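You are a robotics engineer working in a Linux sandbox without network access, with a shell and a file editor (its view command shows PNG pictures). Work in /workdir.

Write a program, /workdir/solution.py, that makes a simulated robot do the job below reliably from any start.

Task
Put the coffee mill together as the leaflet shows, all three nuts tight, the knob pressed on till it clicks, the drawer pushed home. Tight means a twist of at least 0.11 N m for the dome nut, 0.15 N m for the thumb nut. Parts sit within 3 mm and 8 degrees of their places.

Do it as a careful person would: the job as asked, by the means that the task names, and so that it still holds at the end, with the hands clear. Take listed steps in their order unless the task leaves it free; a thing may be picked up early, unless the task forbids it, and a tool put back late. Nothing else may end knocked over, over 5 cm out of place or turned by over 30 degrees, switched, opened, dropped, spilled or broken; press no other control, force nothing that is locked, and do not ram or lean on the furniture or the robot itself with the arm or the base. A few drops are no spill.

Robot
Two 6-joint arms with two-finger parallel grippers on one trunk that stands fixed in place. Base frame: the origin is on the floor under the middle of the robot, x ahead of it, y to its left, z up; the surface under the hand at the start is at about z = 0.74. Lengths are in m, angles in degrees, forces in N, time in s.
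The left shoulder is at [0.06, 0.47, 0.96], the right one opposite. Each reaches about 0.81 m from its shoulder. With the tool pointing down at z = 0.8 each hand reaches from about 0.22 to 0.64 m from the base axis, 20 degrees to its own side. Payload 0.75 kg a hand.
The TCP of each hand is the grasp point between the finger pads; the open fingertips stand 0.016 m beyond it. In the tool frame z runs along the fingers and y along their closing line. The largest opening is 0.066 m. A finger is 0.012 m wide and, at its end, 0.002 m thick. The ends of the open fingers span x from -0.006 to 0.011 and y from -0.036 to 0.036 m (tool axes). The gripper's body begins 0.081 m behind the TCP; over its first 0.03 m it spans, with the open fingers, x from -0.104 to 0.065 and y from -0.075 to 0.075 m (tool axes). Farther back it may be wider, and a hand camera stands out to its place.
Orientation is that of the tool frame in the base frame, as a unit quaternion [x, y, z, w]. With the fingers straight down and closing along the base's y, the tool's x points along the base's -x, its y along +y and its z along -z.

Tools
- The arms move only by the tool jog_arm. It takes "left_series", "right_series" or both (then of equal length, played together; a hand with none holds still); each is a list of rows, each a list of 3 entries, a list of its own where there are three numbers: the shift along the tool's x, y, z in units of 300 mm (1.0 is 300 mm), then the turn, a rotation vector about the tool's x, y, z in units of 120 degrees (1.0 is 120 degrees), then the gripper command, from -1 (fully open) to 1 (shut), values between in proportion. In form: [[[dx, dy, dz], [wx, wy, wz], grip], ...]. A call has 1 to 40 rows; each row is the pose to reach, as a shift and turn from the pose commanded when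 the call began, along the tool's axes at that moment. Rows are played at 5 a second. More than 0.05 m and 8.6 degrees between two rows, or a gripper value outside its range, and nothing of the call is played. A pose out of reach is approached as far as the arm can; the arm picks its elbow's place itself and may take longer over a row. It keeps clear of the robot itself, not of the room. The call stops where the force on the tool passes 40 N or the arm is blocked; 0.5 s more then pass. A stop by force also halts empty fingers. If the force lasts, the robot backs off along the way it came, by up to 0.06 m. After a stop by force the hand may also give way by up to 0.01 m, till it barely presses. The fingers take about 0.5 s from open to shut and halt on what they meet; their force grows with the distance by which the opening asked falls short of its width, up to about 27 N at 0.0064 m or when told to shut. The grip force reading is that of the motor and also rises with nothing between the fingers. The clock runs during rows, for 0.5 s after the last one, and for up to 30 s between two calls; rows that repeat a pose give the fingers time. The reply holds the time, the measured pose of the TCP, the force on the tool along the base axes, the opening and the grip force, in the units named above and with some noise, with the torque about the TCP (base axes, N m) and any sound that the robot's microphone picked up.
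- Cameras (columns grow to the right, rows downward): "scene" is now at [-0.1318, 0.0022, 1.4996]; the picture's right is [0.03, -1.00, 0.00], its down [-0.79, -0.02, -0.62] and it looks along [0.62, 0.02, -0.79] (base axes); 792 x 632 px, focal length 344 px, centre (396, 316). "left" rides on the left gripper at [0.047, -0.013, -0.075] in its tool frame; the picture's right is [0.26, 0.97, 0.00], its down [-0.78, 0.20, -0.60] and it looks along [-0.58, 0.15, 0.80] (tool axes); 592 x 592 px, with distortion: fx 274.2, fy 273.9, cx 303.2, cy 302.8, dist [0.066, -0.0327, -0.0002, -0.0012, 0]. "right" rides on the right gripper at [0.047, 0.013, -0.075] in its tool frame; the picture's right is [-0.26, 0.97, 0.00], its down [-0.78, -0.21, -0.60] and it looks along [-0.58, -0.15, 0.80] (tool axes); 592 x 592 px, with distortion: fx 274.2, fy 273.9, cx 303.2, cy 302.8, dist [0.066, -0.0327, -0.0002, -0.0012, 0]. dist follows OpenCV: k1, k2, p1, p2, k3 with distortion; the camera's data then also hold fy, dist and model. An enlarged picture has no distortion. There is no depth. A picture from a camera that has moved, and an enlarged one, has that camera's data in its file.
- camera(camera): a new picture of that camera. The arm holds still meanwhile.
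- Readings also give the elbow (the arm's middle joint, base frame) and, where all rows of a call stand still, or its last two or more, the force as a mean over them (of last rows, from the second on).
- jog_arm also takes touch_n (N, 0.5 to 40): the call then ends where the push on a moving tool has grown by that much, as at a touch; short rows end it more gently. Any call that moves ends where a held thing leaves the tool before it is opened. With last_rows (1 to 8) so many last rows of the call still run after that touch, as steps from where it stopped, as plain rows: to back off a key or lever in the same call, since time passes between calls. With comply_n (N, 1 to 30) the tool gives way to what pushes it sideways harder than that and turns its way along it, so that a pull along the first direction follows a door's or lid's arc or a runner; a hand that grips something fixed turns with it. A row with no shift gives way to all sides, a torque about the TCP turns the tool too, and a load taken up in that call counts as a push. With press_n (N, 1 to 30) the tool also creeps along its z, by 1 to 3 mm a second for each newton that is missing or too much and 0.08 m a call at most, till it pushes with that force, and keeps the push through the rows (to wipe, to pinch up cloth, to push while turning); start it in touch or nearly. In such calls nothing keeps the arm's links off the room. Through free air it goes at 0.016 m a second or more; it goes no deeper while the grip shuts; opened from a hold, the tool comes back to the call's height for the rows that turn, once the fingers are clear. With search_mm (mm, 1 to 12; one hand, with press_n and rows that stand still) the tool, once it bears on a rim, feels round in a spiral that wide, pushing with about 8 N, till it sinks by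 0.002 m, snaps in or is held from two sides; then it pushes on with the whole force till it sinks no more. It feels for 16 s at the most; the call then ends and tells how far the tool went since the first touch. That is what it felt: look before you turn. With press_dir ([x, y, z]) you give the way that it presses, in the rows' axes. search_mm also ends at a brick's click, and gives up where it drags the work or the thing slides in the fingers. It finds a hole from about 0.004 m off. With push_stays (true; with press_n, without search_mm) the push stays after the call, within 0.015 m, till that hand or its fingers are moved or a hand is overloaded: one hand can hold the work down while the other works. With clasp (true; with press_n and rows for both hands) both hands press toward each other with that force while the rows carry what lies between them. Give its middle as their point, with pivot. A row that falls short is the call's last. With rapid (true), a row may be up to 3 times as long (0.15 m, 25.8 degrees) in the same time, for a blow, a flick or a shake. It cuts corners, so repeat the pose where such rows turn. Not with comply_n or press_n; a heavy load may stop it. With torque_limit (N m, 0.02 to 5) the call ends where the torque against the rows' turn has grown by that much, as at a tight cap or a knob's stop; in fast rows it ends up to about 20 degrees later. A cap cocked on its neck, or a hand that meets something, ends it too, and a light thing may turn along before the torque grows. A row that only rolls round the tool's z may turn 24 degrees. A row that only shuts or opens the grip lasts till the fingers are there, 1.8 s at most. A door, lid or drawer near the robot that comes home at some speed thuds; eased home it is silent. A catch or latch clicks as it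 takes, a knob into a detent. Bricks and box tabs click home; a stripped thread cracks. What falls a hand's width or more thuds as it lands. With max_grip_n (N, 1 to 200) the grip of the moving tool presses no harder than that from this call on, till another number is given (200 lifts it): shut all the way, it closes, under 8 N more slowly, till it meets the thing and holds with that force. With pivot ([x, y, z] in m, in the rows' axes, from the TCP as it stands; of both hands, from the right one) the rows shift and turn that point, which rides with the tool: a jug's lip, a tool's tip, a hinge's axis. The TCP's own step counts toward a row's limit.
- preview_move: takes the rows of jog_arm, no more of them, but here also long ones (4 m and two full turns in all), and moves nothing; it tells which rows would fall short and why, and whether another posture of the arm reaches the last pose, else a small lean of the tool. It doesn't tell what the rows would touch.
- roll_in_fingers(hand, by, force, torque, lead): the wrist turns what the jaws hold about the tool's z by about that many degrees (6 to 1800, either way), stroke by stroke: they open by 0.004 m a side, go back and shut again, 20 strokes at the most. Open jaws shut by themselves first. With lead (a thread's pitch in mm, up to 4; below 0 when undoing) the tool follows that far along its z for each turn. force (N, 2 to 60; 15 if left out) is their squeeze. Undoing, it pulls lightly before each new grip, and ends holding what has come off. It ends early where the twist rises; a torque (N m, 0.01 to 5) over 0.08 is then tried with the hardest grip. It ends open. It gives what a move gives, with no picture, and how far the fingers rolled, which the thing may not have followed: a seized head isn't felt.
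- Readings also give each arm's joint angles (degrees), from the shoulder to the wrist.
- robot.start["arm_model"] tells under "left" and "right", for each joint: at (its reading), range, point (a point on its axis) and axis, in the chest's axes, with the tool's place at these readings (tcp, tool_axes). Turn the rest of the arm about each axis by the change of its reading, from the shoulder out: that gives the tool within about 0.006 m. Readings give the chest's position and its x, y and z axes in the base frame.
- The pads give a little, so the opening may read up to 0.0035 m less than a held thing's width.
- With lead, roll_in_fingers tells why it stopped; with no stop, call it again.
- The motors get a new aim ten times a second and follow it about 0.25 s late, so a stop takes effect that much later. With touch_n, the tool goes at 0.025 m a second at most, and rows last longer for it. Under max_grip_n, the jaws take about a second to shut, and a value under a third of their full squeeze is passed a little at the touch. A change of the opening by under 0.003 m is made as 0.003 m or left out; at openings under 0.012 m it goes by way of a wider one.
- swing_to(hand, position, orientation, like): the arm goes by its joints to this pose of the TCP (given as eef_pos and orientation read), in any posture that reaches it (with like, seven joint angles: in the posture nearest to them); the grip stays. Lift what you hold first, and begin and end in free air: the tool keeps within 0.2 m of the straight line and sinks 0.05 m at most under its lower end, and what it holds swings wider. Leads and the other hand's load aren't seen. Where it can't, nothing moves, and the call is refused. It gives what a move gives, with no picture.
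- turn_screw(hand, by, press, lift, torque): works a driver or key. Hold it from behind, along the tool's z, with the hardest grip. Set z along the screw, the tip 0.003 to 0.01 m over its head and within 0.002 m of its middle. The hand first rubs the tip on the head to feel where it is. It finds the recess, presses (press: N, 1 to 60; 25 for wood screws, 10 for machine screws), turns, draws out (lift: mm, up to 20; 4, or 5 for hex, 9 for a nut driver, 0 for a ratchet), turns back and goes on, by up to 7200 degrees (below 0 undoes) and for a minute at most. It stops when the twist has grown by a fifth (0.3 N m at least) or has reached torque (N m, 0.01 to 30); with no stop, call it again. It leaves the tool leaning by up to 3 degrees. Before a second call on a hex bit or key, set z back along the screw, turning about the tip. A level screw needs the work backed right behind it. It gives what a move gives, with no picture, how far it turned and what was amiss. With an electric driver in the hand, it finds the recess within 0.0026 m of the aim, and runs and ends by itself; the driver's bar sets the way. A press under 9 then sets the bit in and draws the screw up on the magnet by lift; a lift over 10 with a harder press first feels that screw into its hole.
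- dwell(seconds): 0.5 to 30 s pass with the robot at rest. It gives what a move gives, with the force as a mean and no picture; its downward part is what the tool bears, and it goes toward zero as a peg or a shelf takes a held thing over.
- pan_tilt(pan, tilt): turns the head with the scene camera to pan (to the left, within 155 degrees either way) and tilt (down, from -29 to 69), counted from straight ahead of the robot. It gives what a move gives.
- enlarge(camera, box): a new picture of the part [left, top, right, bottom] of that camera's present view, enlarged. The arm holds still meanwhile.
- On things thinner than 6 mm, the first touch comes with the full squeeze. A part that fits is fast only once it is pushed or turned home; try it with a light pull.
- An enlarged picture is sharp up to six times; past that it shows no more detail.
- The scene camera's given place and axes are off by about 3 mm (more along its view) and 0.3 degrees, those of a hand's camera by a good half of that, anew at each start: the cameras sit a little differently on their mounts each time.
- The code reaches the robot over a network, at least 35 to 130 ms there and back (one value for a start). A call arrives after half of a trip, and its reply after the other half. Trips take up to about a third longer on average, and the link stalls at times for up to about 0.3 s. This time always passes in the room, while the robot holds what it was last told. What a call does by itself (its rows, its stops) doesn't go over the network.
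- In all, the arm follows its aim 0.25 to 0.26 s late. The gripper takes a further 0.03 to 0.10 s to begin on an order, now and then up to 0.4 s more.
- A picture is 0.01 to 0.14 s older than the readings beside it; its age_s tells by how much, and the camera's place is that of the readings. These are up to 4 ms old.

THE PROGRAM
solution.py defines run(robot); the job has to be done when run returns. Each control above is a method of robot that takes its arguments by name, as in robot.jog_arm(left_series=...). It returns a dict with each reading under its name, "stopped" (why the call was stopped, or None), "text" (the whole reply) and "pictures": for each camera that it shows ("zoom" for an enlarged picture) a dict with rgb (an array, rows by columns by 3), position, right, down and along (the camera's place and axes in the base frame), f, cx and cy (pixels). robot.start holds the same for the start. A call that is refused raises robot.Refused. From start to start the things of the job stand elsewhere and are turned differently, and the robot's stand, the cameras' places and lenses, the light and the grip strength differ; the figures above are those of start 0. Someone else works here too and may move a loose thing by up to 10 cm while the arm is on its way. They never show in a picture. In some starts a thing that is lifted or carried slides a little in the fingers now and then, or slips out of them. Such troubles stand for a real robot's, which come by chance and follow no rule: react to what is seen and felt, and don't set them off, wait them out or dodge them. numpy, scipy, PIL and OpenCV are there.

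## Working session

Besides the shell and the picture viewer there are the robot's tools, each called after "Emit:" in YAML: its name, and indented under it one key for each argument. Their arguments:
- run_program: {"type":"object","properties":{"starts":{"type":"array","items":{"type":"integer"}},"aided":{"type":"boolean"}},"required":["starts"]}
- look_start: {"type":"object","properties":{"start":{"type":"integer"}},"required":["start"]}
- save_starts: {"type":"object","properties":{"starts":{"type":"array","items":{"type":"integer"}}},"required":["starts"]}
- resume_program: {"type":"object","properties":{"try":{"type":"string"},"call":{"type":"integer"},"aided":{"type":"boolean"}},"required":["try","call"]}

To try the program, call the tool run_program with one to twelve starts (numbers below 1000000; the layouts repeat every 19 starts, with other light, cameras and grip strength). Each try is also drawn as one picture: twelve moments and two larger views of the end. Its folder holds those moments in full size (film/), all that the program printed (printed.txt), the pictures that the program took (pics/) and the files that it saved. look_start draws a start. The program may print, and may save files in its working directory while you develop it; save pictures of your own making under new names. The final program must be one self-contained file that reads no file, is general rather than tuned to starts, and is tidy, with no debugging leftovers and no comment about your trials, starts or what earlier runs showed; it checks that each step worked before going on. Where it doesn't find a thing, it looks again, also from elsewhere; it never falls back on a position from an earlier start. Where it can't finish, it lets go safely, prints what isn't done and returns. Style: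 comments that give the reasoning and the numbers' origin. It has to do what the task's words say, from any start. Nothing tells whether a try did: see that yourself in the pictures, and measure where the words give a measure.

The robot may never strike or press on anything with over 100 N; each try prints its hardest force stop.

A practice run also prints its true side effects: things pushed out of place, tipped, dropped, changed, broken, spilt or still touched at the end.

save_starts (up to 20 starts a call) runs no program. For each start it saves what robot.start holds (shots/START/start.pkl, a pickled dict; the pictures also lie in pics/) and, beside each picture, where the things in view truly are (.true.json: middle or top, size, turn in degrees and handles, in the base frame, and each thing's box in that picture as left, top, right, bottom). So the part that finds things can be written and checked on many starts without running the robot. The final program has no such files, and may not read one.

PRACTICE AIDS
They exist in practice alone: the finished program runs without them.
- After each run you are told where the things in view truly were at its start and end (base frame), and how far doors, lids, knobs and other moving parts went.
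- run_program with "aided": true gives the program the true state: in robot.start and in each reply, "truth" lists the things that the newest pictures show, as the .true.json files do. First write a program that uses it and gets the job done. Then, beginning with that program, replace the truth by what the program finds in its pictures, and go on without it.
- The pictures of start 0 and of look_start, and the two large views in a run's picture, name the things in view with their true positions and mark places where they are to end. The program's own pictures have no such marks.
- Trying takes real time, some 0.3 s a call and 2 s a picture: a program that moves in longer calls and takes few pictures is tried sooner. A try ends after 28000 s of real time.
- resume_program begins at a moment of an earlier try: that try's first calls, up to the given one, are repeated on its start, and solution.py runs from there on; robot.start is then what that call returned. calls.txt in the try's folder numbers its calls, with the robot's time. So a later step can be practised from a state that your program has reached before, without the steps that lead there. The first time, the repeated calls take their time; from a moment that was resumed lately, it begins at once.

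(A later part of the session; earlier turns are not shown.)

```bash
cd /workdir; cat src/f_bench.py src/h_hands.py
```

```text
# ---------------------------------------------------------------- what the robot knows

class Thing:
    """A thing on the table, in a hand or in the mill. local is its pose in its parent's frame."""

    def __init__(self, kind, local=None):
        self.kind, self.local, self.parent = kind, local, None

    @property
    def pose(self):
        return self.local if self.parent is None else self.parent.pose @ self.local

    @property
    def piece(self):
        return self.kind.shape, self.pose

    @property
    def corners(self):
        return carry(self.pose, self.kind.shape.corners)

    def attach(self, parent):
        self.local = self.pose if parent is None else inv(parent.pose) @ self.pose
        self.parent = parent

    def rides_on(self, other):
        return self is other or self.parent is other or isinstance(self.parent, Thing) and self.parent.rides_on(other)


class Doubt:
    """How far a thing may be from where it is believed: shifts in mm and turns in degrees about
    the pivot, all in its parent's frame."""

    def __init__(self, thing, shifts, turns, pivot=None):
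        self.thing, self.pivot = thing, pivot
        six = np.r_[np.ones(3) * shifts * MM, np.ones(3) * turns * DEG]
        self.axes, self.spread = np.eye(6)[six > 0], six[six > 0]

    def local(self, x):
        return nudged(self.thing.local, x @ self.axes, self.pivot)


class Bench:
    """The things and the arms: measures them, and moves the arms clear of them."""

    # The robot's own platform overhangs the table, and a wall stands close on its right.
    PLATFORM_X, PLATFORM_Z, WALL_Y = 0.185, 0.83, -0.6

    def __init__(self, robot):
        self.robot = robot
        self.arms = [Arm(robot, side) for side in ("left", "right")]
        self.things = []

    @property
    def placed(self):
        return [thing for thing in self.things if thing.local is not None]

    def other(self, arm):
        return self.arms[arm is self.arms[0]]

    # -------- measuring

    def snap(self, arm, points=None):
        """A picture by the hand camera, enlarged round the points if there are any."""
        if points is None:
            picture = Picture(self.robot.camera(camera=arm.side)["pictures"][arm.side])
        else:
            pixels = arm.lens.pixels(carry(inv(arm.pose @ arm.mount), points))
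            # Enlarging by more than six shows no more detail.
            size = int(np.clip(np.ptp(pixels, axis=0).max() + 16, arm.lens.size[0] / 6, arm.lens.size[0]))
            corner = np.clip((pixels.min(0) + pixels.max(0) - size) / 2, 0, arm.lens.size - size).astype(int)
            box = [*corner.tolist(), *(corner + size).tolist()]
            picture = Picture(self.robot.enlarge(camera=arm.side, box=box)["pictures"]["zoom"])
        arm.settle(picture.given @ inv(arm.given_mount))
        picture.pose, picture.fingers = arm.pose @ arm.mount, arm.pieces(arm.pose, arm.gap)[:2]
        return picture

    def measure(self, pictures, doubts):
        """Fit the doubted things, with all that rides on them, to the pictures. Tells for each of them
        what share of its edges was found."""
        ends = np.cumsum([len(doubt.spread) for doubt in doubts])
        slots = {doubt.thing: (doubt, slice(end - len(doubt.spread), end)) for doubt, end in zip(doubts, ends)}
        spread = np.concatenate([doubt.spread for doubt in doubts])

        def where(thing, x):
            local = slots[thing][0].local(x[slots[thing][1]]) if thing in slots else thing.local
            return local if thing.parent is None else where(thing.parent, x) @ local

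        sights = {thing: [] for thing in self.placed if any(thing.rides_on(root) for root in slots)}
        for picture in pictures:
            back = inv(picture.pose)
            places = {thing: lambda x, thing=thing, back=back: back @ where(thing, x) for thing in self.placed}
            hands = [(shape, lambda x, at=back @ at: at, 0.3 * MM) for shape, at in picture.fingers]
            for thing, own in sights.items():
                screens = [(t.kind.shape, place, 0.4 * MM) for t, place in places.items() if t is not thing]
                own.append(Sight(picture, thing.kind.shape, places[thing], screens + hands))
        x = np.zeros(len(spread))
        for root, (_, slot) in slots.items():
            riders = [sight for thing, own in sights.items() if thing.rides_on(root) for sight in own]
            x = search(riders, x, np.diag(spread)[slot])
        x, _ = refine(sum(sights.values(), []), x, spread)
        self.fitted(pictures, sights, x, slots)  # dev
        for thing, (doubt, slot) in slots.items():
            thing.local = doubt.local(x[slot])
        return {thing: np.average([s.support for s in own], weights=[len(s.points) + 1e-6 for s in own])
                for thing, own in sights.items()}

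    # -------- keeping clear

    def obstacles(self, *but):
        return [thing.piece for thing in self.placed if not any(thing.rides_on(other) for other in but)]

    def clearance(self, arm, q, gap, obstacles, enough):
        """Room round an arm with its load: to the table, and to everything else."""
        forearm, tool = arm.links.frames(q)
        pieces = arm.pieces(tool, gap) + [(FOREARM, forearm)]
        pieces += [(thing.kind.shape, tool @ thing.local) for thing in self.things if thing.parent is arm]
        x, y, z = np.vstack([carry(at, shape.corners) for shape, at in pieces]).T
        room = min(np.maximum(x - self.PLATFORM_X, z - self.PLATFORM_Z).min(), y.min() - self.WALL_Y, enough)
        return z.min() - TABLE, gap_between(pieces, obstacles, room)

    def travel(self, arm, tool, alone=True):
        """Take an arm to a tool pose by its joints, raised as far as it takes to pass over everything.
        It always ends by lowering, which leaves the shoulder ready for a descent."""
        other = self.other(arm)
        if alone and norm(other.pose[:3, 3] - self.parking(other)[:3, 3]) > 0.05:
            self.park(other)
        first, last = arm.posture, arm.reach(tool)
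        obstacles = self.obstacles(arm) + other.pieces(other.pose, other.gap)

        def leg(a, b, wanted):
            path = np.linspace(a, b, int(np.abs((b - a) * [1, 1, 1, 0.5, 0.5, 0.25]).max() / DEG / 3) + 2)
            return list(path[1:]) if all(room(q) > wanted for q in path) else None

        def room(q):
            return min(self.clearance(arm, q, arm.gap, obstacles, 0.03))

        # On the way across, the arm may be up to 20 mm off its path.
        for wanted in (0.025, 0.012):
            for rises in sorted(product((0, 8, 16, 26), (4, 10, 18, 26)), key=sum):
                a, b = first + arm.SHOULDER * rises[0] * DEG, last + arm.SHOULDER * rises[1] * DEG
                legs = [leg(a, b, wanted)]
                if legs[0]:
                    legs = [leg(first, a, min(wanted, room(first) - 0.004)), *legs, leg(b, last, min(wanted, room(last) - 0.004))]
                if all(legs):
                    return arm.follow(sum(legs, []))
        raise Trouble(f"no free way for the {arm.side} arm")

    def retreat(self, arm, least=0.02):
        """Go straight up till the hand and its load are well clear of everything."""
        obstacles = self.obstacles(arm)
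        for height in np.arange(least, 0.17, 0.01):
            q = arm.links.inverse(shift(z=height) @ arm.pose)
            if np.isnan(q).any() or min(self.clearance(arm, q, arm.gap, obstacles, 0.02)) >= 0.02:
                break
        arm.rise(height)

    @staticmethod
    def parking(arm):
        """High up beside the work, where the hand hides nothing from the scene camera."""
        return standing(0.4, 0.43 * np.sign(arm.links.shoulder[1]), TABLE + 0.31) @ spin(y=np.pi)

    def park(self, arm):
        self.travel(arm, self.parking(arm), alone=False)

    def viewpoint(self, arm, point, distance, turn=0.0, tilt=20 * DEG):
        """A tool pose that points at point from a distance, with its azimuth about turn off the
        line from the shoulder and about that tilt."""
        way = point - arm.links.shoulder
        wishes = sorted(product(np.arange(-90, 91, 15) * DEG, np.arange(-20, 61, 10) * DEG),
                        key=lambda w: 0.5 * (w[0] - turn) ** 2 + (w[1] - tilt) ** 2)
        obstacles = self.obstacles(arm)
        for azimuth, lean in wishes:
            tool = standing(*point, np.arctan2(way[1], way[0]) + azimuth) @ spin(y=np.pi - lean) @ shift(z=-distance)
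            if arm.strain(tool) < 2.5 and min(self.clearance(arm, arm.reach(tool), arm.OPEN, obstacles, 0.05)) > 0.04:
                return tool
        return None

    # -------- calibration

    def calibrate(self, case):
        """The joints read up to a few degrees wrong, by the same amount throughout. Each hand looks at
        the case from three sides; the offsets are those that make all views agree that it stands
        level on the table, near where the scene camera saw it."""
        seen, views = case.local, []
        for arm in self.arms:
            count = 0
            for turn, tilt in ((0, 25), (45, 15), (-45, 30), (0, 10), (20, 40)):
                tool = self.viewpoint(arm, carry(case.local, [0, 0, 0.08]), 0.15, turn * DEG, tilt * DEG)
                if count == 3 or tool is None:
                    break
                self.travel(arm, tool)
                picture, before = self.snap(arm), case.local
                wrist = carry(arm.pose, [0, 0, -arm.links.hand])
                doubt = Doubt(case, 4, 1.0, carry(before, [0, 0, 0.08])) if count else Doubt(case, 6, 3, wrist)
                support = self.measure([picture], [doubt])[case]
                found, case.local = inv(arm.pose) @ case.local, before
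                if support > 0.6:
                    count += 1
                    views.append((arm, arm.read, arm.joints, found))
                    case.local = self.solve_offsets(views, seen)
            if count < 2:
                raise Trouble(f"the {arm.side} camera does not make out the case")

    def solve_offsets(self, views, seen):
        def case_at(x):
            return nudged(seen, np.r_[x[12:14], 0, 0, 0, x[14]])

        def errors(x):
            zeros = dict(zip(self.arms, x[:12].reshape(2, 6)))
            misses = [offset(case_at(x), arm.corrected(read, joints, zeros[arm]) @ found)
                      for arm, read, joints, found in views]
            # A view is good to about 1 mm and 0.35 degrees.
            return np.r_[x / spread, np.ravel(np.array(misses) / ([MM] * 3 + [0.35 * DEG] * 3))]

        spread = np.r_[np.tile([0.5, 0.5, 0.5, 3, 3, 3], 2) * DEG, 5 * MM, 5 * MM, DEG]
        result = least_squares(errors, np.zeros(15), x_scale=spread, loss="soft_l1", f_scale=2)
        print('calib', (result.x[:12] / DEG).round(2), (result.x[12:14] / MM).round(1), result.fun[15:].reshape(-1, 6)[-1].round(1))  # dev
        for arm, zero in zip(self.arms, result.x[:12].reshape(2, 6)):
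            arm.zero = zero
            arm.settle(arm.read)
        return case_at(result.x)


# ---------------------------------------------------------------- picking and putting

Plan = namedtuple("Plan", "arm grip goal cost")
HOVER = 0.045  # a descent this long lets the arm settle on its line, and the camera sees past the part


class Hands:
    """Chooses how to hold a thing, picks it up and puts it down."""

    def __init__(self, bench):
        self.bench = bench

    @staticmethod
    def effort(arm, tools, height):
        """Strain at the tool poses and above them, and a charge for tilting the hand."""
        strain = np.maximum(arm.strain(tools), arm.strain(shift(z=height) @ tools))
        return strain + ((np.pi - lean_of(tools)) / (40 * DEG)) ** 2

    def room(self, arm, tool, width, height, obstacles, least=1.5 * MM):
        """The widest of two openings with which the hand can come down on a tool pose, else None."""
        for spare in (16 * MM, 8 * MM)[width == CASE.grips[0].width:]:
            gap = min(width + spare, arm.OPEN)
            rooms = (self.bench.clearance(arm, arm.links.inverse(shift(z=z) @ tool), gap, obstacles, 0.01)
                     for z in np.r_[0, 0.008, np.arange(0.02, height, 0.02), height])
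            if all(table > least - MM and rest > least for table, rest in rooms):
                return gap
        return None

    def plan(self, thing, start, goals, height=HOVER, stroke=0.0, limit=np.inf, alone=False):
        """The easiest way to take a thing from start to one of the goals in one grip, or None.
        height is how far above the goal the descent begins. For a nut, the hand has to be upright and
        free to turn by stroke either way."""
        kind, goals = thing.kind, np.array(goals)
        extra = np.array([grip.cost for grip in kind.grips])
        if stroke:
            extra[lean_of(kind.tools) < np.pi - DEG] = np.inf
        turns = [spin(z=angle) for angle in {0, -stroke, stroke}]
        costs = np.array([self.effort(arm, start @ kind.tools, HOVER) + extra + np.mean(
            [self.effort(arm, goals[:, None] @ turn @ kind.tools, height) for turn in turns], 0) for arm in self.bench.arms])
        others, known = [] if alone else self.bench.obstacles(thing, *self.bench.arms), {}

        def free(arm, place, grip, height):
            tool = place @ grip.tool
            key = (arm, *tool.round(4).flat)
            if key not in known:
                known[key] = self.room(arm, tool, grip.width, height, others + [(kind.shape, place)]) is not None
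            return known[key]

        for index in np.argsort(costs, axis=None)[:np.count_nonzero(costs < limit)]:
            a, n, g = np.unravel_index(index, costs.shape)
            arm, grip = self.bench.arms[a], kind.grips[g]
            if free(arm, start, grip, HOVER) and all(free(arm, goals[n] @ turn, grip, height) for turn in turns):
                return Plan(arm, grip, goals[n], costs[a, n, g])
        return None

    def close_look(self, arm, thing):
        """Measure a thing on the table in this arm's own frame."""
        if thing.kind is CASE:
            doubt, picture = Doubt(thing, 4, (0.6, 0.6, 1.5)), self.bench.snap(arm)
        else:
            margin = np.array(list(product((-1, 1), (-1, 1), (0,)))) * 0.01
            picture = self.bench.snap(arm, (thing.corners[:, None] + margin).reshape(-1, 3))
            turning = thing.kind.period or lean_of(thing.pose) > 30 * DEG
            doubt = Doubt(thing, (5, 5, 1.5), (0.5, 0.5, 5 if turning else 0), thing.corners.mean(0))
        if self.bench.measure([picture], [doubt])[thing] < 0.5:
            raise Trouble(f"the {thing.kind.name} is not where it was seen")

    def pick(self, thing, plan):
        """Close the jaws on a thing."""
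        arm, grip = plan.arm, plan.grip
        arm.opening = arm.OPEN
        for _ in range(3):
            aimed = thing.pose @ grip.tool
            self.bench.travel(arm, shift(z=HOVER) @ aimed)
            self.close_look(arm, thing)
            change = offset(aimed, thing.pose @ grip.tool)
            if norm(change[:2]) < 8 * MM and norm(change[3:]) < 10 * DEG:
                break
        tool = thing.pose @ grip.tool
        arm.reach(tool)
        opening = self.room(arm, tool, grip.width, HOVER, self.bench.obstacles(), least=-2 * MM)
        if opening is None:
            raise Trouble(f"no room for the fingers round the {thing.kind.name}")
        arm.opening = opening
        if arm.creep(tool, fine=12 * MM, pace=2.5 * MM) > 3 * MM:
            raise Trouble(f"the fingers met something above the {thing.kind.name}")
        miss = inv(tool) @ arm.pose
        print('pick', thing.kind.name, arm.side, 'miss', (miss[:3, 3] / MM).round(1), (rotvec(miss) / DEG).round(1))  # dev
        arm.set_opening(0.0)
        print('gap', arm.gap, grip.width)  # dev
        # The pads give, so the opening reads up to 3.5 mm less than the width.
        if not -5 * MM < arm.gap - grip.width < 2 * MM:
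            raise Trouble(f"the jaws missed the {thing.kind.name}")
        thing.attach(arm)
        if thing.kind is not CASE:
            # The jaws have drawn the part into their middle.
            thing.local = shift(y=-carry(thing.local @ grip.tool, PAD)[1]) @ thing.local

    def release(self, thing, parent=None):
        """Open as wide as there is room for, because the arm swings by 4 mm as it starts upward."""
        arm = thing.parent
        thing.attach(parent)
        others = self.bench.obstacles(thing)
        arm.set_opening(arm.gap + next((spare for spare in (24 * MM, 16 * MM) if self.bench.clearance(
            arm, arm.posture, arm.gap + spare, others, 0.01)[1] > 3 * MM), 10 * MM))
        self.bench.retreat(arm, HOVER)

    def held_doubt(self, thing):
        """A held thing can slide along the pads and swing about the closing line."""
        return Doubt(thing, (2, 0.5, 2), (1.5, 4, 4 if thing.kind.period else 0), PAD)
```

```bash
cd /workdir; cat src/i_job.py
```

```text
# ---------------------------------------------------------------- the job

SHAFT_TIP = 0.112  # above the cone burr's foot
LEAD_IN = 0.035  # how far above the first touch a part is measured and lined up



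class Seat:
    """Where a part sits on its parent, how far above that it first meets something (entry), and on how
    much of the last way down the fit is close (snug)."""

    def __init__(self, parent, x, z, entry, snug):
        self.parent, self.local, self.entry, self.snug = parent, shift(x * MM, 0, z * MM), entry * MM, snug * MM

    def pose(self, height=0.0):
        return self.parent.pose @ self.local @ shift(z=height)


class Job:
    def __init__(self, robot):
        self.bench = Bench(robot)
        self.hands = Hands(self.bench)
        self.table = None

    def the(self, kind, number=0):
        return [thing for thing in self.bench.things if thing.kind is kind][number]

    # -------- the work spot

    def drawer_push(self, case):
        """Tool poses that press the open fingertips on the drawer's front, each side of its knob. The hand
        leans away from the case."""
        return np.array([case @ grip.tool for grip in grips((0, -69.4, 22), 0, (90,), (30, 36, 42), pad=np.array([0, 0, 0.016]))])

    def spot_costs(self, spots):
        """How hard the job is with the case at each of the spots. The nuts need the hand upright, which
        the arms manage only close to the robot; the other parts should be in reach of both hands."""
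        def least(arm, tools):
            return self.hands.effort(arm, spots[:, None] @ tools, LEAD_IN).min(1)

        arms, upright = self.bench.arms, np.array([grip.tool for grip in grips((0, 0, 0), 0, tilts=(0,))])
        costs = sum(np.min([least(arm, shift(x, 0, z) @ upright) for arm in arms], 0)
                    for x, z in ((-0.07, 0.11), (0.07, 0.11), (0, 0.185)))
        costs += np.min([least(arm, self.drawer_push(shift(y=-0.08))) + least(arm, self.drawer_push(np.eye(4)))
                         for arm in arms], 0) / 2
        return costs + sum(np.minimum(least(arm, shift(z=0.176) @ SPRING.tools), 3) for arm in arms)

    def on_table(self, points, margin):
        return (np.c_[points[:, :2], np.ones(len(points))] @ self.table.T < -margin).all()

    def sweep(self, start, goal):
        """Poses of the case as it is slid, with some more for the 15 degrees that it lags in a turn."""
        lag = spin(z=np.clip(-offset(start, goal)[5], -15 * DEG, 15 * DEG))
        return [(CASE.shape, p @ turn) for p in between(start, goal, 6) for turn in (np.eye(4), lag)]

    def in_the_way(self, start, goal):
        case, sweep = self.the(CASE), self.sweep(start, goal)
        return [thing for thing in self.bench.placed if thing is not case and (
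            gap_between([thing.piece], sweep[-2:-1], 0.03) < 0.03 or gap_between([thing.piece], sweep, 0.015) < 0.015)]

    def slide_plan(self, goal):
        """A grip with which one arm can slide the case all the way to goal, or None."""
        case = self.the(CASE)
        plan = self.hands.plan(case, case.pose, [goal], alone=True)
        if plan is not None:
            overshoot = spin(z=np.clip(offset(case.pose, goal)[5], -20 * DEG, 20 * DEG))
            tools = np.array([case.pose, *between(case.pose, goal, 8), goal @ overshoot]) @ plan.grip.tool
            postures = plan.arm.links.inverse(tools)
            if np.isfinite(plan.arm.strain(tools)).all() and np.abs(np.diff(postures, axis=0)).max() < 90 * DEG:
                return plan
        return None

    def choose_spot(self):
        """Where to slide the case next, and how; None if it stands well enough."""
        here = self.the(CASE).pose
        spots = [standing(x, y, TABLE, yaw * DEG) for x in np.arange(0.3, 0.43, 0.02) for y in np.arange(-0.15, 0.151, 0.03)
                 for yaw in (-30, -15, 0, 15, 30, 150, 165, 180, 195, 210)]
        spots = np.array([spot for spot in spots if self.on_table(carry(spot, CASE.shape.corners), 0.005)])
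        costs = self.spot_costs(spots)
        if self.spot_costs(here[None])[0] < costs.min() + 2:
            return None
        costs += [3 * norm(step[:3]) + 0.4 * norm(step[3:]) for step in (offset(here, spot) for spot in spots)]
        # Where no arm can do it in one go, the case goes part of the way first.
        for share in ([1] * 6, [1, 1, 1, 0, 0, 0.5], [1, 1, 1, 0, 0, 0], [0.5] * 6):
            choices = []
            for index in np.argsort(costs)[:40]:
                if choices and costs[index] > min(cost for cost, *_ in choices):
                    break
                goal = nudged(here, offset(here, spots[index]) * share)
                plan = self.slide_plan(goal)
                if plan is not None and self.on_table(carry(goal, CASE.shape.corners), -0.01):
                    blockers = self.in_the_way(here, goal)
                    if all(thing.kind.grips for thing in blockers):
                        choices.append((costs[index] + len(blockers), plan, blockers))
            if choices:
                return min(choices, key=lambda choice: choice[0])[1:]
        raise Trouble("no arm can move the case within reach")

    def place_case(self):
        """Slide the case to where the arms reach it from above. It is too heavy to be lifted."""
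        case = self.the(CASE)
        for _ in range(5):
            choice = self.choose_spot()
            if choice is None:
                return
            plan, blockers = choice
            print('slide', plan.arm.side, plan.goal[:3, 3] / MM, yaw_of(plan.goal) / DEG, [t.kind.name for t in blockers])  # dev
            for thing in blockers:
                self.set_aside(thing, self.sweep(case.pose, plan.goal))
            arm = plan.arm
            self.hands.pick(case, plan)
            for _ in range(3):
                # The case turns less than the hand, so it is measured and the rest is made up.
                arm.line(level(plan.goal, case.pose) @ inv(case.local), 0.06)
                if self.bench.measure([self.bench.snap(arm)], [Doubt(case, 2, (1, 1, 8), PAD)])[case] < 0.5:
                    raise Trouble("the case slipped from the jaws")
                if abs(offset(case.pose, plan.goal)[5]) < 5 * DEG:
                    break
            arm.hold()
            self.hands.release(case)
            self.see_case(arm, 4, 2)
        raise Trouble("the case does not get within reach")

    def see_case(self, arm, shifts, turns):
        case = self.the(CASE)
        case.local = standing(*case.local[:2, 3], TABLE, yaw_of(case.local))
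        doubt = Doubt(case, shifts, (0.6, 0.6, turns), carry(case.pose, [0, 0, 0.08]))
        if self.bench.measure([self.bench.snap(arm)], [doubt])[case] < 0.5:
            raise Trouble("the case is not where it was seen")

    # -------- moving parts about the table

    def free_spots(self, thing, keep_out):
        """For each free place on the table, the poses that a thing can have there, lying as it does now.
        Places near to it, to the mill and to the robot come first."""
        rest = shift(*-thing.corners.mean(0)[:2]) @ thing.pose
        rest = shift(z=TABLE - carry(rest, thing.kind.shape.corners)[:, 2].min()) @ rest
        others = self.bench.obstacles(thing) + keep_out
        taken = KDTree(np.vstack([carry(at, shape.skin)[:, :2] for shape, at in others]))
        ends = thing.pose[:2, 3], self.the(CASE).pose[:2, 3]
        places = product(np.arange(0.26, 0.6, 0.03), np.arange(-0.45, 0.46, 0.03))
        for x, y in sorted(places, key=lambda p: norm(p - ends[0]) + norm(p - ends[1]) + 2 * abs(p[0] - 0.33)):
            spots = [standing(x, y, 0, yaw) @ rest for yaw in np.arange(0, 360, 15) * DEG]
            spots = [spot for spot in spots if self.on_table(carry(spot, thing.kind.shape.corners), 0.02)
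                     and taken.query(carry(spot, thing.kind.shape.skin)[:, :2])[0].min() > 0.03
                     and gap_between([(thing.kind.shape, spot)], others, 0.02) >= 0.02]
            if spots:
                yield spots

    def set_down(self, thing, plan):
        arm, kind = plan.arm, thing.kind
        self.lift(thing, plan)
        self.bench.travel(arm, shift(z=HOVER) @ plan.goal @ inv(thing.local))
        self.see_held(thing)
        goal = plan.goal
        print('down', arm.creep(shift(z=-4 * MM) @ goal @ inv(thing.local), thing.local[:3, 3]))  # dev
        self.hands.release(thing)
        thing.local = goal

    def set_aside(self, thing, keep_out):
        for limit in (6, np.inf):
            for spots in self.free_spots(thing, keep_out):
                plan = self.hands.plan(thing, thing.pose, spots, limit=limit)
                if plan is not None:
                    return self.set_down(thing, plan)
        raise Trouble(f"there is no free spot for the {thing.kind.name}")

    def lift(self, thing, plan):
        self.hands.pick(thing, plan)
        plan.arm.rise(HOVER)

    def see_held(self, thing):
        arm = thing.parent
        if self.bench.measure([self.bench.snap(arm, thing.corners)], [self.hands.held_doubt(thing)])[thing] < 0.4:
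            raise Trouble(f"the {thing.kind.name} has slipped in the fingers")

    def fetch(self, thing, goals, height, stroke=0.0):
        """Lift a thing with a grip that suits one of the goals. If there is none, it is first set down
        where another grip or the other hand can take it."""
        plan = self.hands.plan(thing, thing.pose, goals, height, stroke, limit=7)
        if plan is None:
            self.set_down(thing, self.relay(thing, goals, height, stroke))
            plan = self.hands.plan(thing, thing.pose, goals, height, stroke)
        print('plan', thing.kind.name, plan.arm.side, round(plan.cost, 2), 'tilt', 180 - lean_of(plan.grip.tool) / DEG)  # dev
        self.lift(thing, plan)
        return plan

    def relay(self, thing, goals, height, stroke):
        turning = thing.kind.period or lean_of(thing.pose) > 30 * DEG
        for limit in (3.5, 6, np.inf):
            for spots in self.free_spots(thing, []):
                if self.hands.plan(thing, thing.pose, spots, limit=2 * limit) is None:
                    continue
                if turning:
                    spots = [spot for spot in spots[::2] if self.hands.plan(thing, spot, goals, height, stroke, limit)]
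                elif self.hands.plan(thing, spots[0], goals, height, stroke, limit) is None:
                    continue
                plan = self.hands.plan(thing, thing.pose, spots, limit=2 * limit) if spots else None
                if plan is not None:
                    print('relay', thing.kind.name, plan.arm.side, plan.goal[:3, 3] / MM, plan.cost)  # dev
                    return plan
        raise Trouble(f"no hand can take the {thing.kind.name} to its place")

    # -------- fitting parts

    def mill_doubts(self):
        case, cone = self.the(CASE), self.the(CONE)
        doubts = [Doubt(case, 2.5, (0.5, 0.5, 0.8), carry(case.pose, [0, 0, 0.09]))]
        if cone.parent is case:
            # The shaft has play in its bearing; it leans less once the bush holds it.
            lean = 0.5 if self.the(BUSH).parent is case else 1.5
            doubts.append(Doubt(cone, (0.1, 0.1, 0.3), (lean, lean, 5)))
        return doubts

    def line_up(self, thing, target):
        """Measure the held part and the mill in the same pictures, one of them enlarged round the target."""
        arm = thing.parent
        near = carry(target, list(product((-0.015, 0.015), repeat=3)))
        pictures = [self.bench.snap(arm), self.bench.snap(arm, np.vstack([thing.corners, near]))]
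        found = self.bench.measure(pictures, [self.hands.held_doubt(thing), *self.mill_doubts()])
        if found[self.the(CASE)] < 0.5:
            raise Trouble("the case is not where it was seen")
        if found[thing] < 0.4:
            raise Trouble(f"the {thing.kind.name} has slipped in the fingers")

    def lower(self, thing, goal, **options):
        goal = thing.kind.nearest(goal, thing.pose)
        return thing.parent.creep(goal @ inv(thing.local), thing.local[:3, 3], **options)

    def bring(self, thing, seat, stroke=0.0):
        """Fetch a part and hold it over its seat."""
        plan = self.fetch(thing, thing.kind.twins(seat.pose()), seat.entry + LEAD_IN, stroke)
        self.bench.travel(plan.arm, shift(z=seat.entry + LEAD_IN) @ plan.goal @ inv(thing.local))

    def thread(self, thing, seat, depth=-MM):
        """Line a part up and lower it to depth above its seat."""
        self.line_up(thing, seat.pose(seat.entry))
        first = seat.pose(seat.entry)
        if seat.entry > seat.snug:
            # First the bore goes over the shaft's tip, wherever that leans. The hopper's is 29 mm up.
            first = pose(first, carry(self.the(CONE).pose, [0, 0, SHAFT_TIP - (0.029 if thing.kind is HOPPER else 0)]))
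        if thing.kind in (RING, HOPPER):
            self.lower(thing, first, fine=8 * MM, pace=4 * MM)
            if self.lower(thing, seat.pose(seat.snug + 0.028), fine=0, pace=6 * MM) > 5 * MM:
                return
            self.line_up(thing, first := seat.pose(seat.snug))
        print('gate', self.lower(thing, shift(z=MM) @ first, exact=0.7 * MM) / MM, offset(thing.pose, first)[:3] / MM)  # dev
        # Once it is guided, the part decides where the hand goes.
        print('left', self.lower(thing, seat.pose(depth), fine=np.inf, pace=2.5 * MM, gain=0.15) / MM)  # dev

    def height(self, thing, seat):
        """How far a part is above its seat; infinite if it is beside it or askew."""
        local = inv(seat.pose()) @ thing.pose
        print('height', thing.kind.name, local[:3, 3] / MM, lean_of(local) / DEG, wrap(yaw_of(local), thing.kind.period or 1e-6) / DEG)  # dev
        return local[2, 3] if norm(local[:2, 3]) < 3 * MM and lean_of(local) < 8 * DEG else np.inf

    def put_in(self, thing, seat):
        self.bring(thing, seat)
        arm = thing.parent
        for attempt in range(4):
            self.thread(thing, seat)
            self.line_up(thing, seat.pose())
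            if self.height(thing, seat) < 2 * MM:
                break
            if attempt % 2:
                arm.play([arm.command] * 3, press_n=8, search_mm=3, press_dir=(arm.command[:3, :3].T @ -UP).tolist())
                arm.hold()
                self.line_up(thing, seat.pose())
                if self.height(thing, seat) < 2 * MM:
                    break
            arm.rise(seat.entry + LEAD_IN - (inv(seat.pose()) @ thing.pose)[2, 3])
        else:
            raise Trouble(f"the {thing.kind.name} does not go into its place")
        arm.hold()
        self.hands.release(thing, seat.parent)
        self.check(arm, thing, seat)

    def check(self, arm, thing, seat):
        thing.local = thing.kind.nearest(seat.local, thing.local)
        pictures = [self.bench.snap(arm), self.bench.snap(arm, thing.corners)]
        doubts = self.mill_doubts() + [Doubt(thing, (0.5, 0.5, 2), (1, 1, 2 if thing.kind.period else 0))] * (thing.kind is not CONE)
        self.bench.measure(pictures, doubts)
        print('check', thing.kind.name, offset(seat.local, thing.local)[:3] / MM, lean_of(thing.local) / DEG, [(t['centre'], t['yaw'], t['tilt'], t['foot_top_z']) for t in self.bench.robot.truth if TRUE_NAMES.get(t['name']) in (thing.kind, CASE)])  # dev

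    # -------- nuts

    def see_nut(self, arm, nut, seat):
        """Measure how far a nut on its thread is above its seat."""
        doubts = self.mill_doubts() + [Doubt(nut, (0.2, 0.2, 1.5), 0)]
        found = self.bench.measure([self.bench.snap(arm), self.bench.snap(arm, nut.corners)], doubts)
        if found[nut] < 0.4:
            raise Trouble(f"the {nut.kind.name} is not on its thread")
        return self.height(nut, seat)

    def screw_on(self, nut, seat, stroke, tight):
        self.bring(nut, seat, stroke)
        arm, width = nut.parent, nut.kind.grips[0].width
        self.thread(nut, seat, seat.entry - 3 * MM)
        self.line_up(nut, seat.pose(seat.entry))
        print('on thread', self.height(nut, seat))
        arm.hold()
        on_nut = pose(inv(seat.pose()) @ arm.pose, [0, 0, nut.kind.grips[0].tool[2, 3]])
        on_nut = spin(z=yaw_of(on_nut @ spin(y=np.pi))) @ pose(spin(y=np.pi), on_nut[:3, 3])
        nut.attach(seat.parent)
        nut.local = seat.local @ shift(z=self.height(nut, seat))
        loose, light = width + 6 * MM, width - 3 * MM
        angles = np.linspace(-stroke, stroke, 4)
        arm.jog([arm.command @ spin(z=a) for a in (stroke / 2, stroke)], [0, 0])
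        for batch in range(16):
            wanted = nut.pose @ on_nut
            middle = arm.at_ease(arm.reach(wanted))
            rows = [(middle @ spin(z=a), loose) for a in angles[::-1]] + [(middle @ spin(z=a), light) for a in angles]
            rows = [(arm.command, loose)] + rows * 4
            free = arm.jog(*zip(*rows), torque_limit=0.12)
            twist = arm.twist
            nut.local = shift(z=-0.7 * MM) @ nut.local
            height = self.see_nut(arm, nut, seat)
            print(batch, free, 'twist', round(twist, 2), 'gap', arm.gap, 'hand', (inv(nut.pose @ on_nut) @ arm.pose)[:3, 3] / MM, arm.force, [(t['centre'], t['yaw'], t['foot_top_z']) for t in self.bench.robot.truth if TRUE_NAMES.get(t['name']) in (nut.kind, CASE) and t['centre'][2] > .78])
            if not free:
                break
        checkpoint(self, 'down')
        arm.set_opening(loose)
        arm.play([arm.at_ease(arm.reach(nut.pose @ on_nut)) @ spin(z=-10 * DEG)])
        arm.set_opening(0)
        arm.hold()
        for k in range(25):
            arm.aim(arm.command @ spin(z=1 * DEG))
            print(k, 'twist', round(-arm.torque @ arm.pose[:3, 2], 3), arm.joints[5] / DEG, arm.links.inverse(arm.command)[5] / DEG, arm.force)
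            if -arm.torque @ arm.pose[:3, 2] > tight: break
        self.see_nut(arm, nut, seat)
        print([(t['centre'], t['yaw'], t['foot_top_z']) for t in self.bench.robot.truth if TRUE_NAMES.get(t['name']) in (nut.kind, CASE) and t['centre'][2] > .78])
        arm.hold()
        arm.set_opening(loose + 4 * MM)
        self.bench.retreat(arm, HOVER)

    def seats(self):
        case, cone, crank = self.the(CASE), self.the(CONE), self.the(CRANK)
        return {CONE: Seat(case, 0, 60, 12, 12), RING: Seat(case, 0, 72, 100, 8), HOPPER: Seat(case, 0, 80, 63, 13),
                BUSH: Seat(case, 0, 109, 63, 9), SPRING: Seat(cone, 0, 67, 45, 36), COLLAR: Seat(cone, 0, 83, 29, 20),
                CRANK: Seat(cone, 0, 92, 20, 11), DOME_NUT: Seat(cone, 0, 102, 10, 10), KNOB: Seat(crank, 72, 10, 15, 15),
                THUMB_NUT: [Seat(case, x, 83, 10, 10) for x in (-70, 70)]}


def level(goal, p):
    """The pose p slid over the table to the place and yaw of goal."""
    return nudged(p, np.r_[goal[:2, 3] - p[:2, 3], 0, 0, 0, wrap(yaw_of(goal) - yaw_of(p))])
```

```bash
cd /workdir; cat dev/hooks.py dev/x1.py dev/x6.py dev/p1.py dev/build.sh dev/resume.py dev/mont.py; ls shots; ls shots/0 shots/0/pics; nproc; free -g
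```

```text
# ================================================================ development hooks
import pickle, time, io, base64, zlib, traceback
np.set_printoptions(precision=3, suppress=True, linewidth=220)
KINDS = {k.name: k for k in list(globals().values()) if isinstance(k, Kind)}
TRUE_NAMES = {'mill case': CASE, 'cone burr': CONE, 'ring burr': RING, 'bean hopper': HOPPER, 'thumb nut': THUMB_NUT, 'shaft bush': BUSH,
              'burr spring': SPRING, 'thrust collar': COLLAR, 'mill crank': CRANK, 'dome nut': DOME_NUT, 'crank knob': KNOB,
              'grounds drawer': DRAWER, 'parts block': BLOCK, 'coffee mill leaflet': LEAFLET}


class Spy:
    """Counts calls and keeps the last truth."""
    def __init__(self, robot, calls=0):
        self.r, self.start, self.Refused, self.calls, self.t, self.pics = robot, robot.start, robot.Refused, calls, 0, 0
        self.truth = robot.start.get('truth') or []; self.all = list(self.truth)

    def __getattr__(self, name):
        def call(**kw):
            r = getattr(self.r, name)(**kw)
            self.calls += 1
            self.pics += len(r.get('pictures') or {})
            self.t = r.get('t', self.t)
            if r.get('pictures'): self.truth = r.get('truth') or []; self.all += self.truth
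            extra = [l for l in r['text'].split('\n') if name not in ('camera', 'enlarge') and not any(l.startswith(k) for k in ('t:', 'left_', 'right_', 'chest', 'head pan', 'left joints', 'right joints', 'truth'))]
            if extra or r['stopped']: print(f'   [{self.calls} {name}]', r['stopped'], ' | '.join(extra)[:400])
            return r
        return call


def true_pose(t):
    k = TRUE_NAMES[t['name']]
    W = standing(*t['centre'][:2], t['foot_top_z'][0], t['yaw'] * DEG)
    if t['tilt'] > 45:
        return standing(*t['centre'], t['yaw'] * DEG + np.pi) @ spin(y=t['tilt'] * DEG) @ shift(*-k.shape.middle)
    return W @ shift(*(-k.shape.middle * [1, 1, 0]))


COUNT = [0]
def fitted(self, pictures, sights, x, slots):
    COUNT[0] += 1
    ims = []
    for p in pictures:
        im = p.rgb.copy()
        for own in sights.values():
            for s in own:
                if s.picture is p and len(s.points):
                    for u in np.rint(p.pixels(carry(s.place(x), s.points))).astype(int):
                        im[max(u[1], 0):u[1] + 2, max(u[0], 0):u[0] + 2] = (0, 255, 0)
        ims.append(im)
    names = '+'.join(t.kind.name.split()[0] for t in slots)
    h = max(i.shape[0] for i in ims)
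    cv2.imwrite(f'ov{COUNT[0]:03d}_{names}.jpg', np.hstack([np.pad(i, ((0, h - i.shape[0]), (0, 0), (0, 0))) for i in ims])[..., ::-1], [1, 85])
    with open(f'fit{COUNT[0]:03d}.pkl', 'wb') as f:
        pickle.dump(dict(pics=self.robot.pics, cams=[(p.pose, p.given, p.f, p.centre) for p in pictures], fingers=[[at for _, at in p.fingers] for p in pictures], arms=[(a.side, a.pose, a.gap) for a in self.arms],
                         things=[(t.kind.name, t.local, self.things.index(t.parent) if t.parent in self.things else getattr(t.parent, 'side', None)) for t in self.things],
                         doubts=[(self.things.index(t), d.axes, d.spread, d.pivot, x[sl]) for t, (d, sl) in slots.items()], truth=self.robot.truth), f)
    print(f' fit {COUNT[0]} call {self.robot.calls} t {self.robot.t}:', '; '.join(
        f'{t.kind.name} {(x[sl] @ d.axes)[:3] / MM} {(x[sl] @ d.axes)[3:] / DEG}'.replace('  ', ' ') for t, (d, sl) in
        [(t, (d, sl)) for t, (d, sl) in slots.items()]), '|', ' '.join(f'{t.kind.name.split()[0]}:' + '/'.join(f'{s.support:.2f}({len(s.points)})' for s in own) for t, own in sights.items()))
Bench.fitted = fitted
np.set_printoptions(precision=1, suppress=True, linewidth=220)


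class _P(pickle.Pickler):
    def persistent_id(self, o):
        if isinstance(o, Spy): return 'robot'
        if isinstance(o, Kind): return 'kind:' + o.name
        if isinstance(o, Picture): return 'pic:' + repr((o.f, o.centre.tolist(), o.size.tolist()))
    def reducer_override(self, o):
        if type(o).__name__ in ('Arm', 'Linkage', 'Thing', 'Bench', 'Hands', 'Job', 'Survey'):
            return (getattr, (Make(), 'x')) if False else (dict, (), None, None, iter([('__cls__', type(o).__name__), *o.__dict__.items()]))
        return NotImplemented


def dump_state(obj, name):
    with open(name, 'wb') as f: _P(f).dump((obj, obj.bench.robot.calls, COUNT[0]))


def load_state(blob, robot):
    class U(pickle.Unpickler):
        def persistent_load(self, i):
            if i == 'robot': return robot
            if i.startswith('kind:'): return KINDS[i[5:]]
            f, c, s = eval(i[4:]); p = Picture.__new__(Picture); p.f, p.centre, p.size = f, np.array(c), np.array(s); return p
    raw, robot.calls, COUNT[0] = U(io.BytesIO(zlib.decompress(base64.b64decode(blob)))).load()
    memo = {}
    def build(o):
        if id(o) in memo: return memo[id(o)]
        if isinstance(o, dict) and '__cls__' in o:
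            cls = globals()[o['__cls__']]; n = memo[id(o)] = cls.__new__(cls)
            n.__dict__.update({k: build(v) for k, v in o.items() if k != '__cls__'}); return n
        if type(o) is list: n = memo[id(o)] = []; n += [build(v) for v in o]; return n
        if type(o) is dict: return {k: build(v) for k, v in o.items()}
        return o
    return build(raw)


def truth_things(bench, noise=2 * MM):
    rng = np.random.default_rng(1)
    for t in bench.robot.all:
        if t['name'] in TRUE_NAMES and t['centre'][0] < 1:
            k, W = TRUE_NAMES[t['name']], true_pose(t)
            if not any(o.kind is k and norm(o.pose[:3, 3] - W[:3, 3]) < .02 for o in bench.things):
                bench.things.append(Thing(k, shift(*(rng.normal(size=2) * noise), 0) @ W))
    print([(t.kind.name) for t in bench.things])


def checkpoint(job, name):
    dump_state(job, f'state_{name}.pkl'); print(f'=== {name} at call', job.bench.robot.calls, 't', job.bench.robot.t, 'cpu', round(time.process_time()))


def run(robot):
    robot = Spy(robot)
    job = Job(robot); bench = job.bench
    job.table = np.array([[-1, 0, .245], [1, 0, -.9], [0, 1, -.7], [0, -1, -.6]])
    for arm in bench.arms: arm.hold(); bench.park(arm)
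    robot.camera(camera='scene'); truth_things(bench)
    bench.calibrate(job.the(CASE)); truth_things(bench)
    checkpoint(job, 'calib')
    job.place_case()
    checkpoint(job, 'case')
    seats = job.seats()
    for kind in (CONE, RING, HOPPER):
        job.put_in(job.the(kind), seats[kind]); checkpoint(job, kind.name.split()[0])
    for n, seat in enumerate(seats[THUMB_NUT]):
        nut = job.the(THUMB_NUT, n)
        job.bring(nut, seat, True); arm = nut.parent
        job.thread(nut, seat, 6 * MM); job.line_up(nut, seat.pose(seat.entry)); job.height(nut, seat)
        checkpoint(job, f'nut{n}')
        for k in range(3):
            r = robot.roll_in_fingers(hand=arm.side, by=1800, force=15, torque=0.2, lead=1.0); arm.note(r); print(r['text'][-600:])
            print(arm.joints / DEG, arm.pose[:3, 3] / MM)
            bench.snap(arm, nut.corners)
        break


def run(robot):
    robot = Spy(robot); job = load_state(BLOB, robot); bench = job.bench; seats = job.seats()
    job.screw_on(job.the(THUMB_NUT, 0), seats[THUMB_NUT][0], 32 * DEG, .4)
    checkpoint(job, 'nut0')
    for kind in (BUSH, SPRING, COLLAR, CRANK):
        job.put_in(job.the(kind), seats[kind]); checkpoint(job, kind.name.split()[0])
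import sys,json,glob
exec(''.join(open(f).read() for f in sorted(glob.glob('/workdir/src/*.py')))+open('/workdir/dev/hooks.py').read())
class Fake:
    Refused=Exception
    def __init__(s,n): s.start=pickle.load(open(f'/workdir/shots/{n}/start.pkl','rb'))
def layout(n):
    job=Job(Fake(n)); T={}
    for f in glob.glob(f'/workdir/shots/{n}/pics/*.true.json'):
        for t in json.load(open(f))['things']:
            if t['name'] in TRUE_NAMES and t['centre'][0]<1: T[(t['name'],*t['centre'])]=t
    job.bench.things=[Thing(TRUE_NAMES[t['name']],true_pose(t)) for t in T.values()]
    edge=.295 if n in (6,11) else .15 if n==4 else .245
    job.table=np.array([[-1,0,edge],[1,0,-.9],[0,1,-.7],[0,-1,-.6]])
    return job
if __name__=='__main__':
  for n in map(int,sys.argv[1:] or range(19)):
    job=layout(n); case=job.the(CASE); t0=time.time(); print(n,case.pose[:2,3]/MM,round(yaw_of(case.pose)/DEG),end=': ')
    for k in range(4):
        try: c=job.choose_spot()
        except Trouble as e: print(e,end=''); break
        if c is None: break
        plan,bl=c; print('->',plan.arm.side,round(plan.cost,1),plan.goal[:2,3]/MM,round(yaw_of(plan.goal)/DEG),[t.kind.name for t in bl],end=' ')
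        for t in bl: job.bench.things.remove(t)
        case.local=plan.goal
    print('cost',job.spot_costs(case.pose[None]),round(time.time()-t0,1),'s')
#!/bin/bash
# usage: build.sh [dev tail files...]
cd /workdir; cat src/*.py dev/hooks.py "$@" > solution.py; python -m py_compile solution.py && python -c "
import time;t=time.time();exec(open('/workdir/solution.py').read());print('import',round(time.time()-t,2))"
# usage: resume.py state.pkl  -> writes dev/blob.py and prints the call number
import sys,base64,zlib,pickletools
raw=open(sys.argv[1],'rb').read()
open('/workdir/dev/blob.py','w').write('\nBLOB = '+repr(base64.b64encode(zlib.compress(raw)).decode())+'\n')
import sys,pickle
from PIL import Image, ImageDraw
def mont(ims,out,cols=3,size=None,tags=None,rot=False):
    ims=[Image.fromarray(i) if not isinstance(i,Image.Image) else i for i in ims]
    if rot: ims=[i.rotate(180) for i in ims]
    w,h=(size,size) if size else ims[0].size
    W=Image.new('RGB',(cols*w,((len(ims)+cols-1)//cols)*h))
    for i,im in enumerate(ims):
        im=im.copy()
        if size: 
            k=size/max(im.size); im=im.resize((int(im.size[0]*k),int(im.size[1]*k)),Image.LANCZOS)
        if tags: ImageDraw.Draw(im).text((3,3),str(tags[i]),fill=(255,0,255))
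        W.paste(im,((i%cols)*w,(i//cols)*h))
    W.save(out)
0
1
10
11
12
13
14
15
16
17
18
2
3
4
5
6
7
8
9
shots/0:
pics
start.pkl

shots/0/pics:
000_left.json
000_left.png
000_left.true.json
000_right.json
000_right.png
000_right.true.json
000_scene.json
000_scene.png
000_scene.true.json
2
               total        used        free      shared  buff/cache   available
Mem:               3           0           3           0           0           3
Swap:              0           0           0
```

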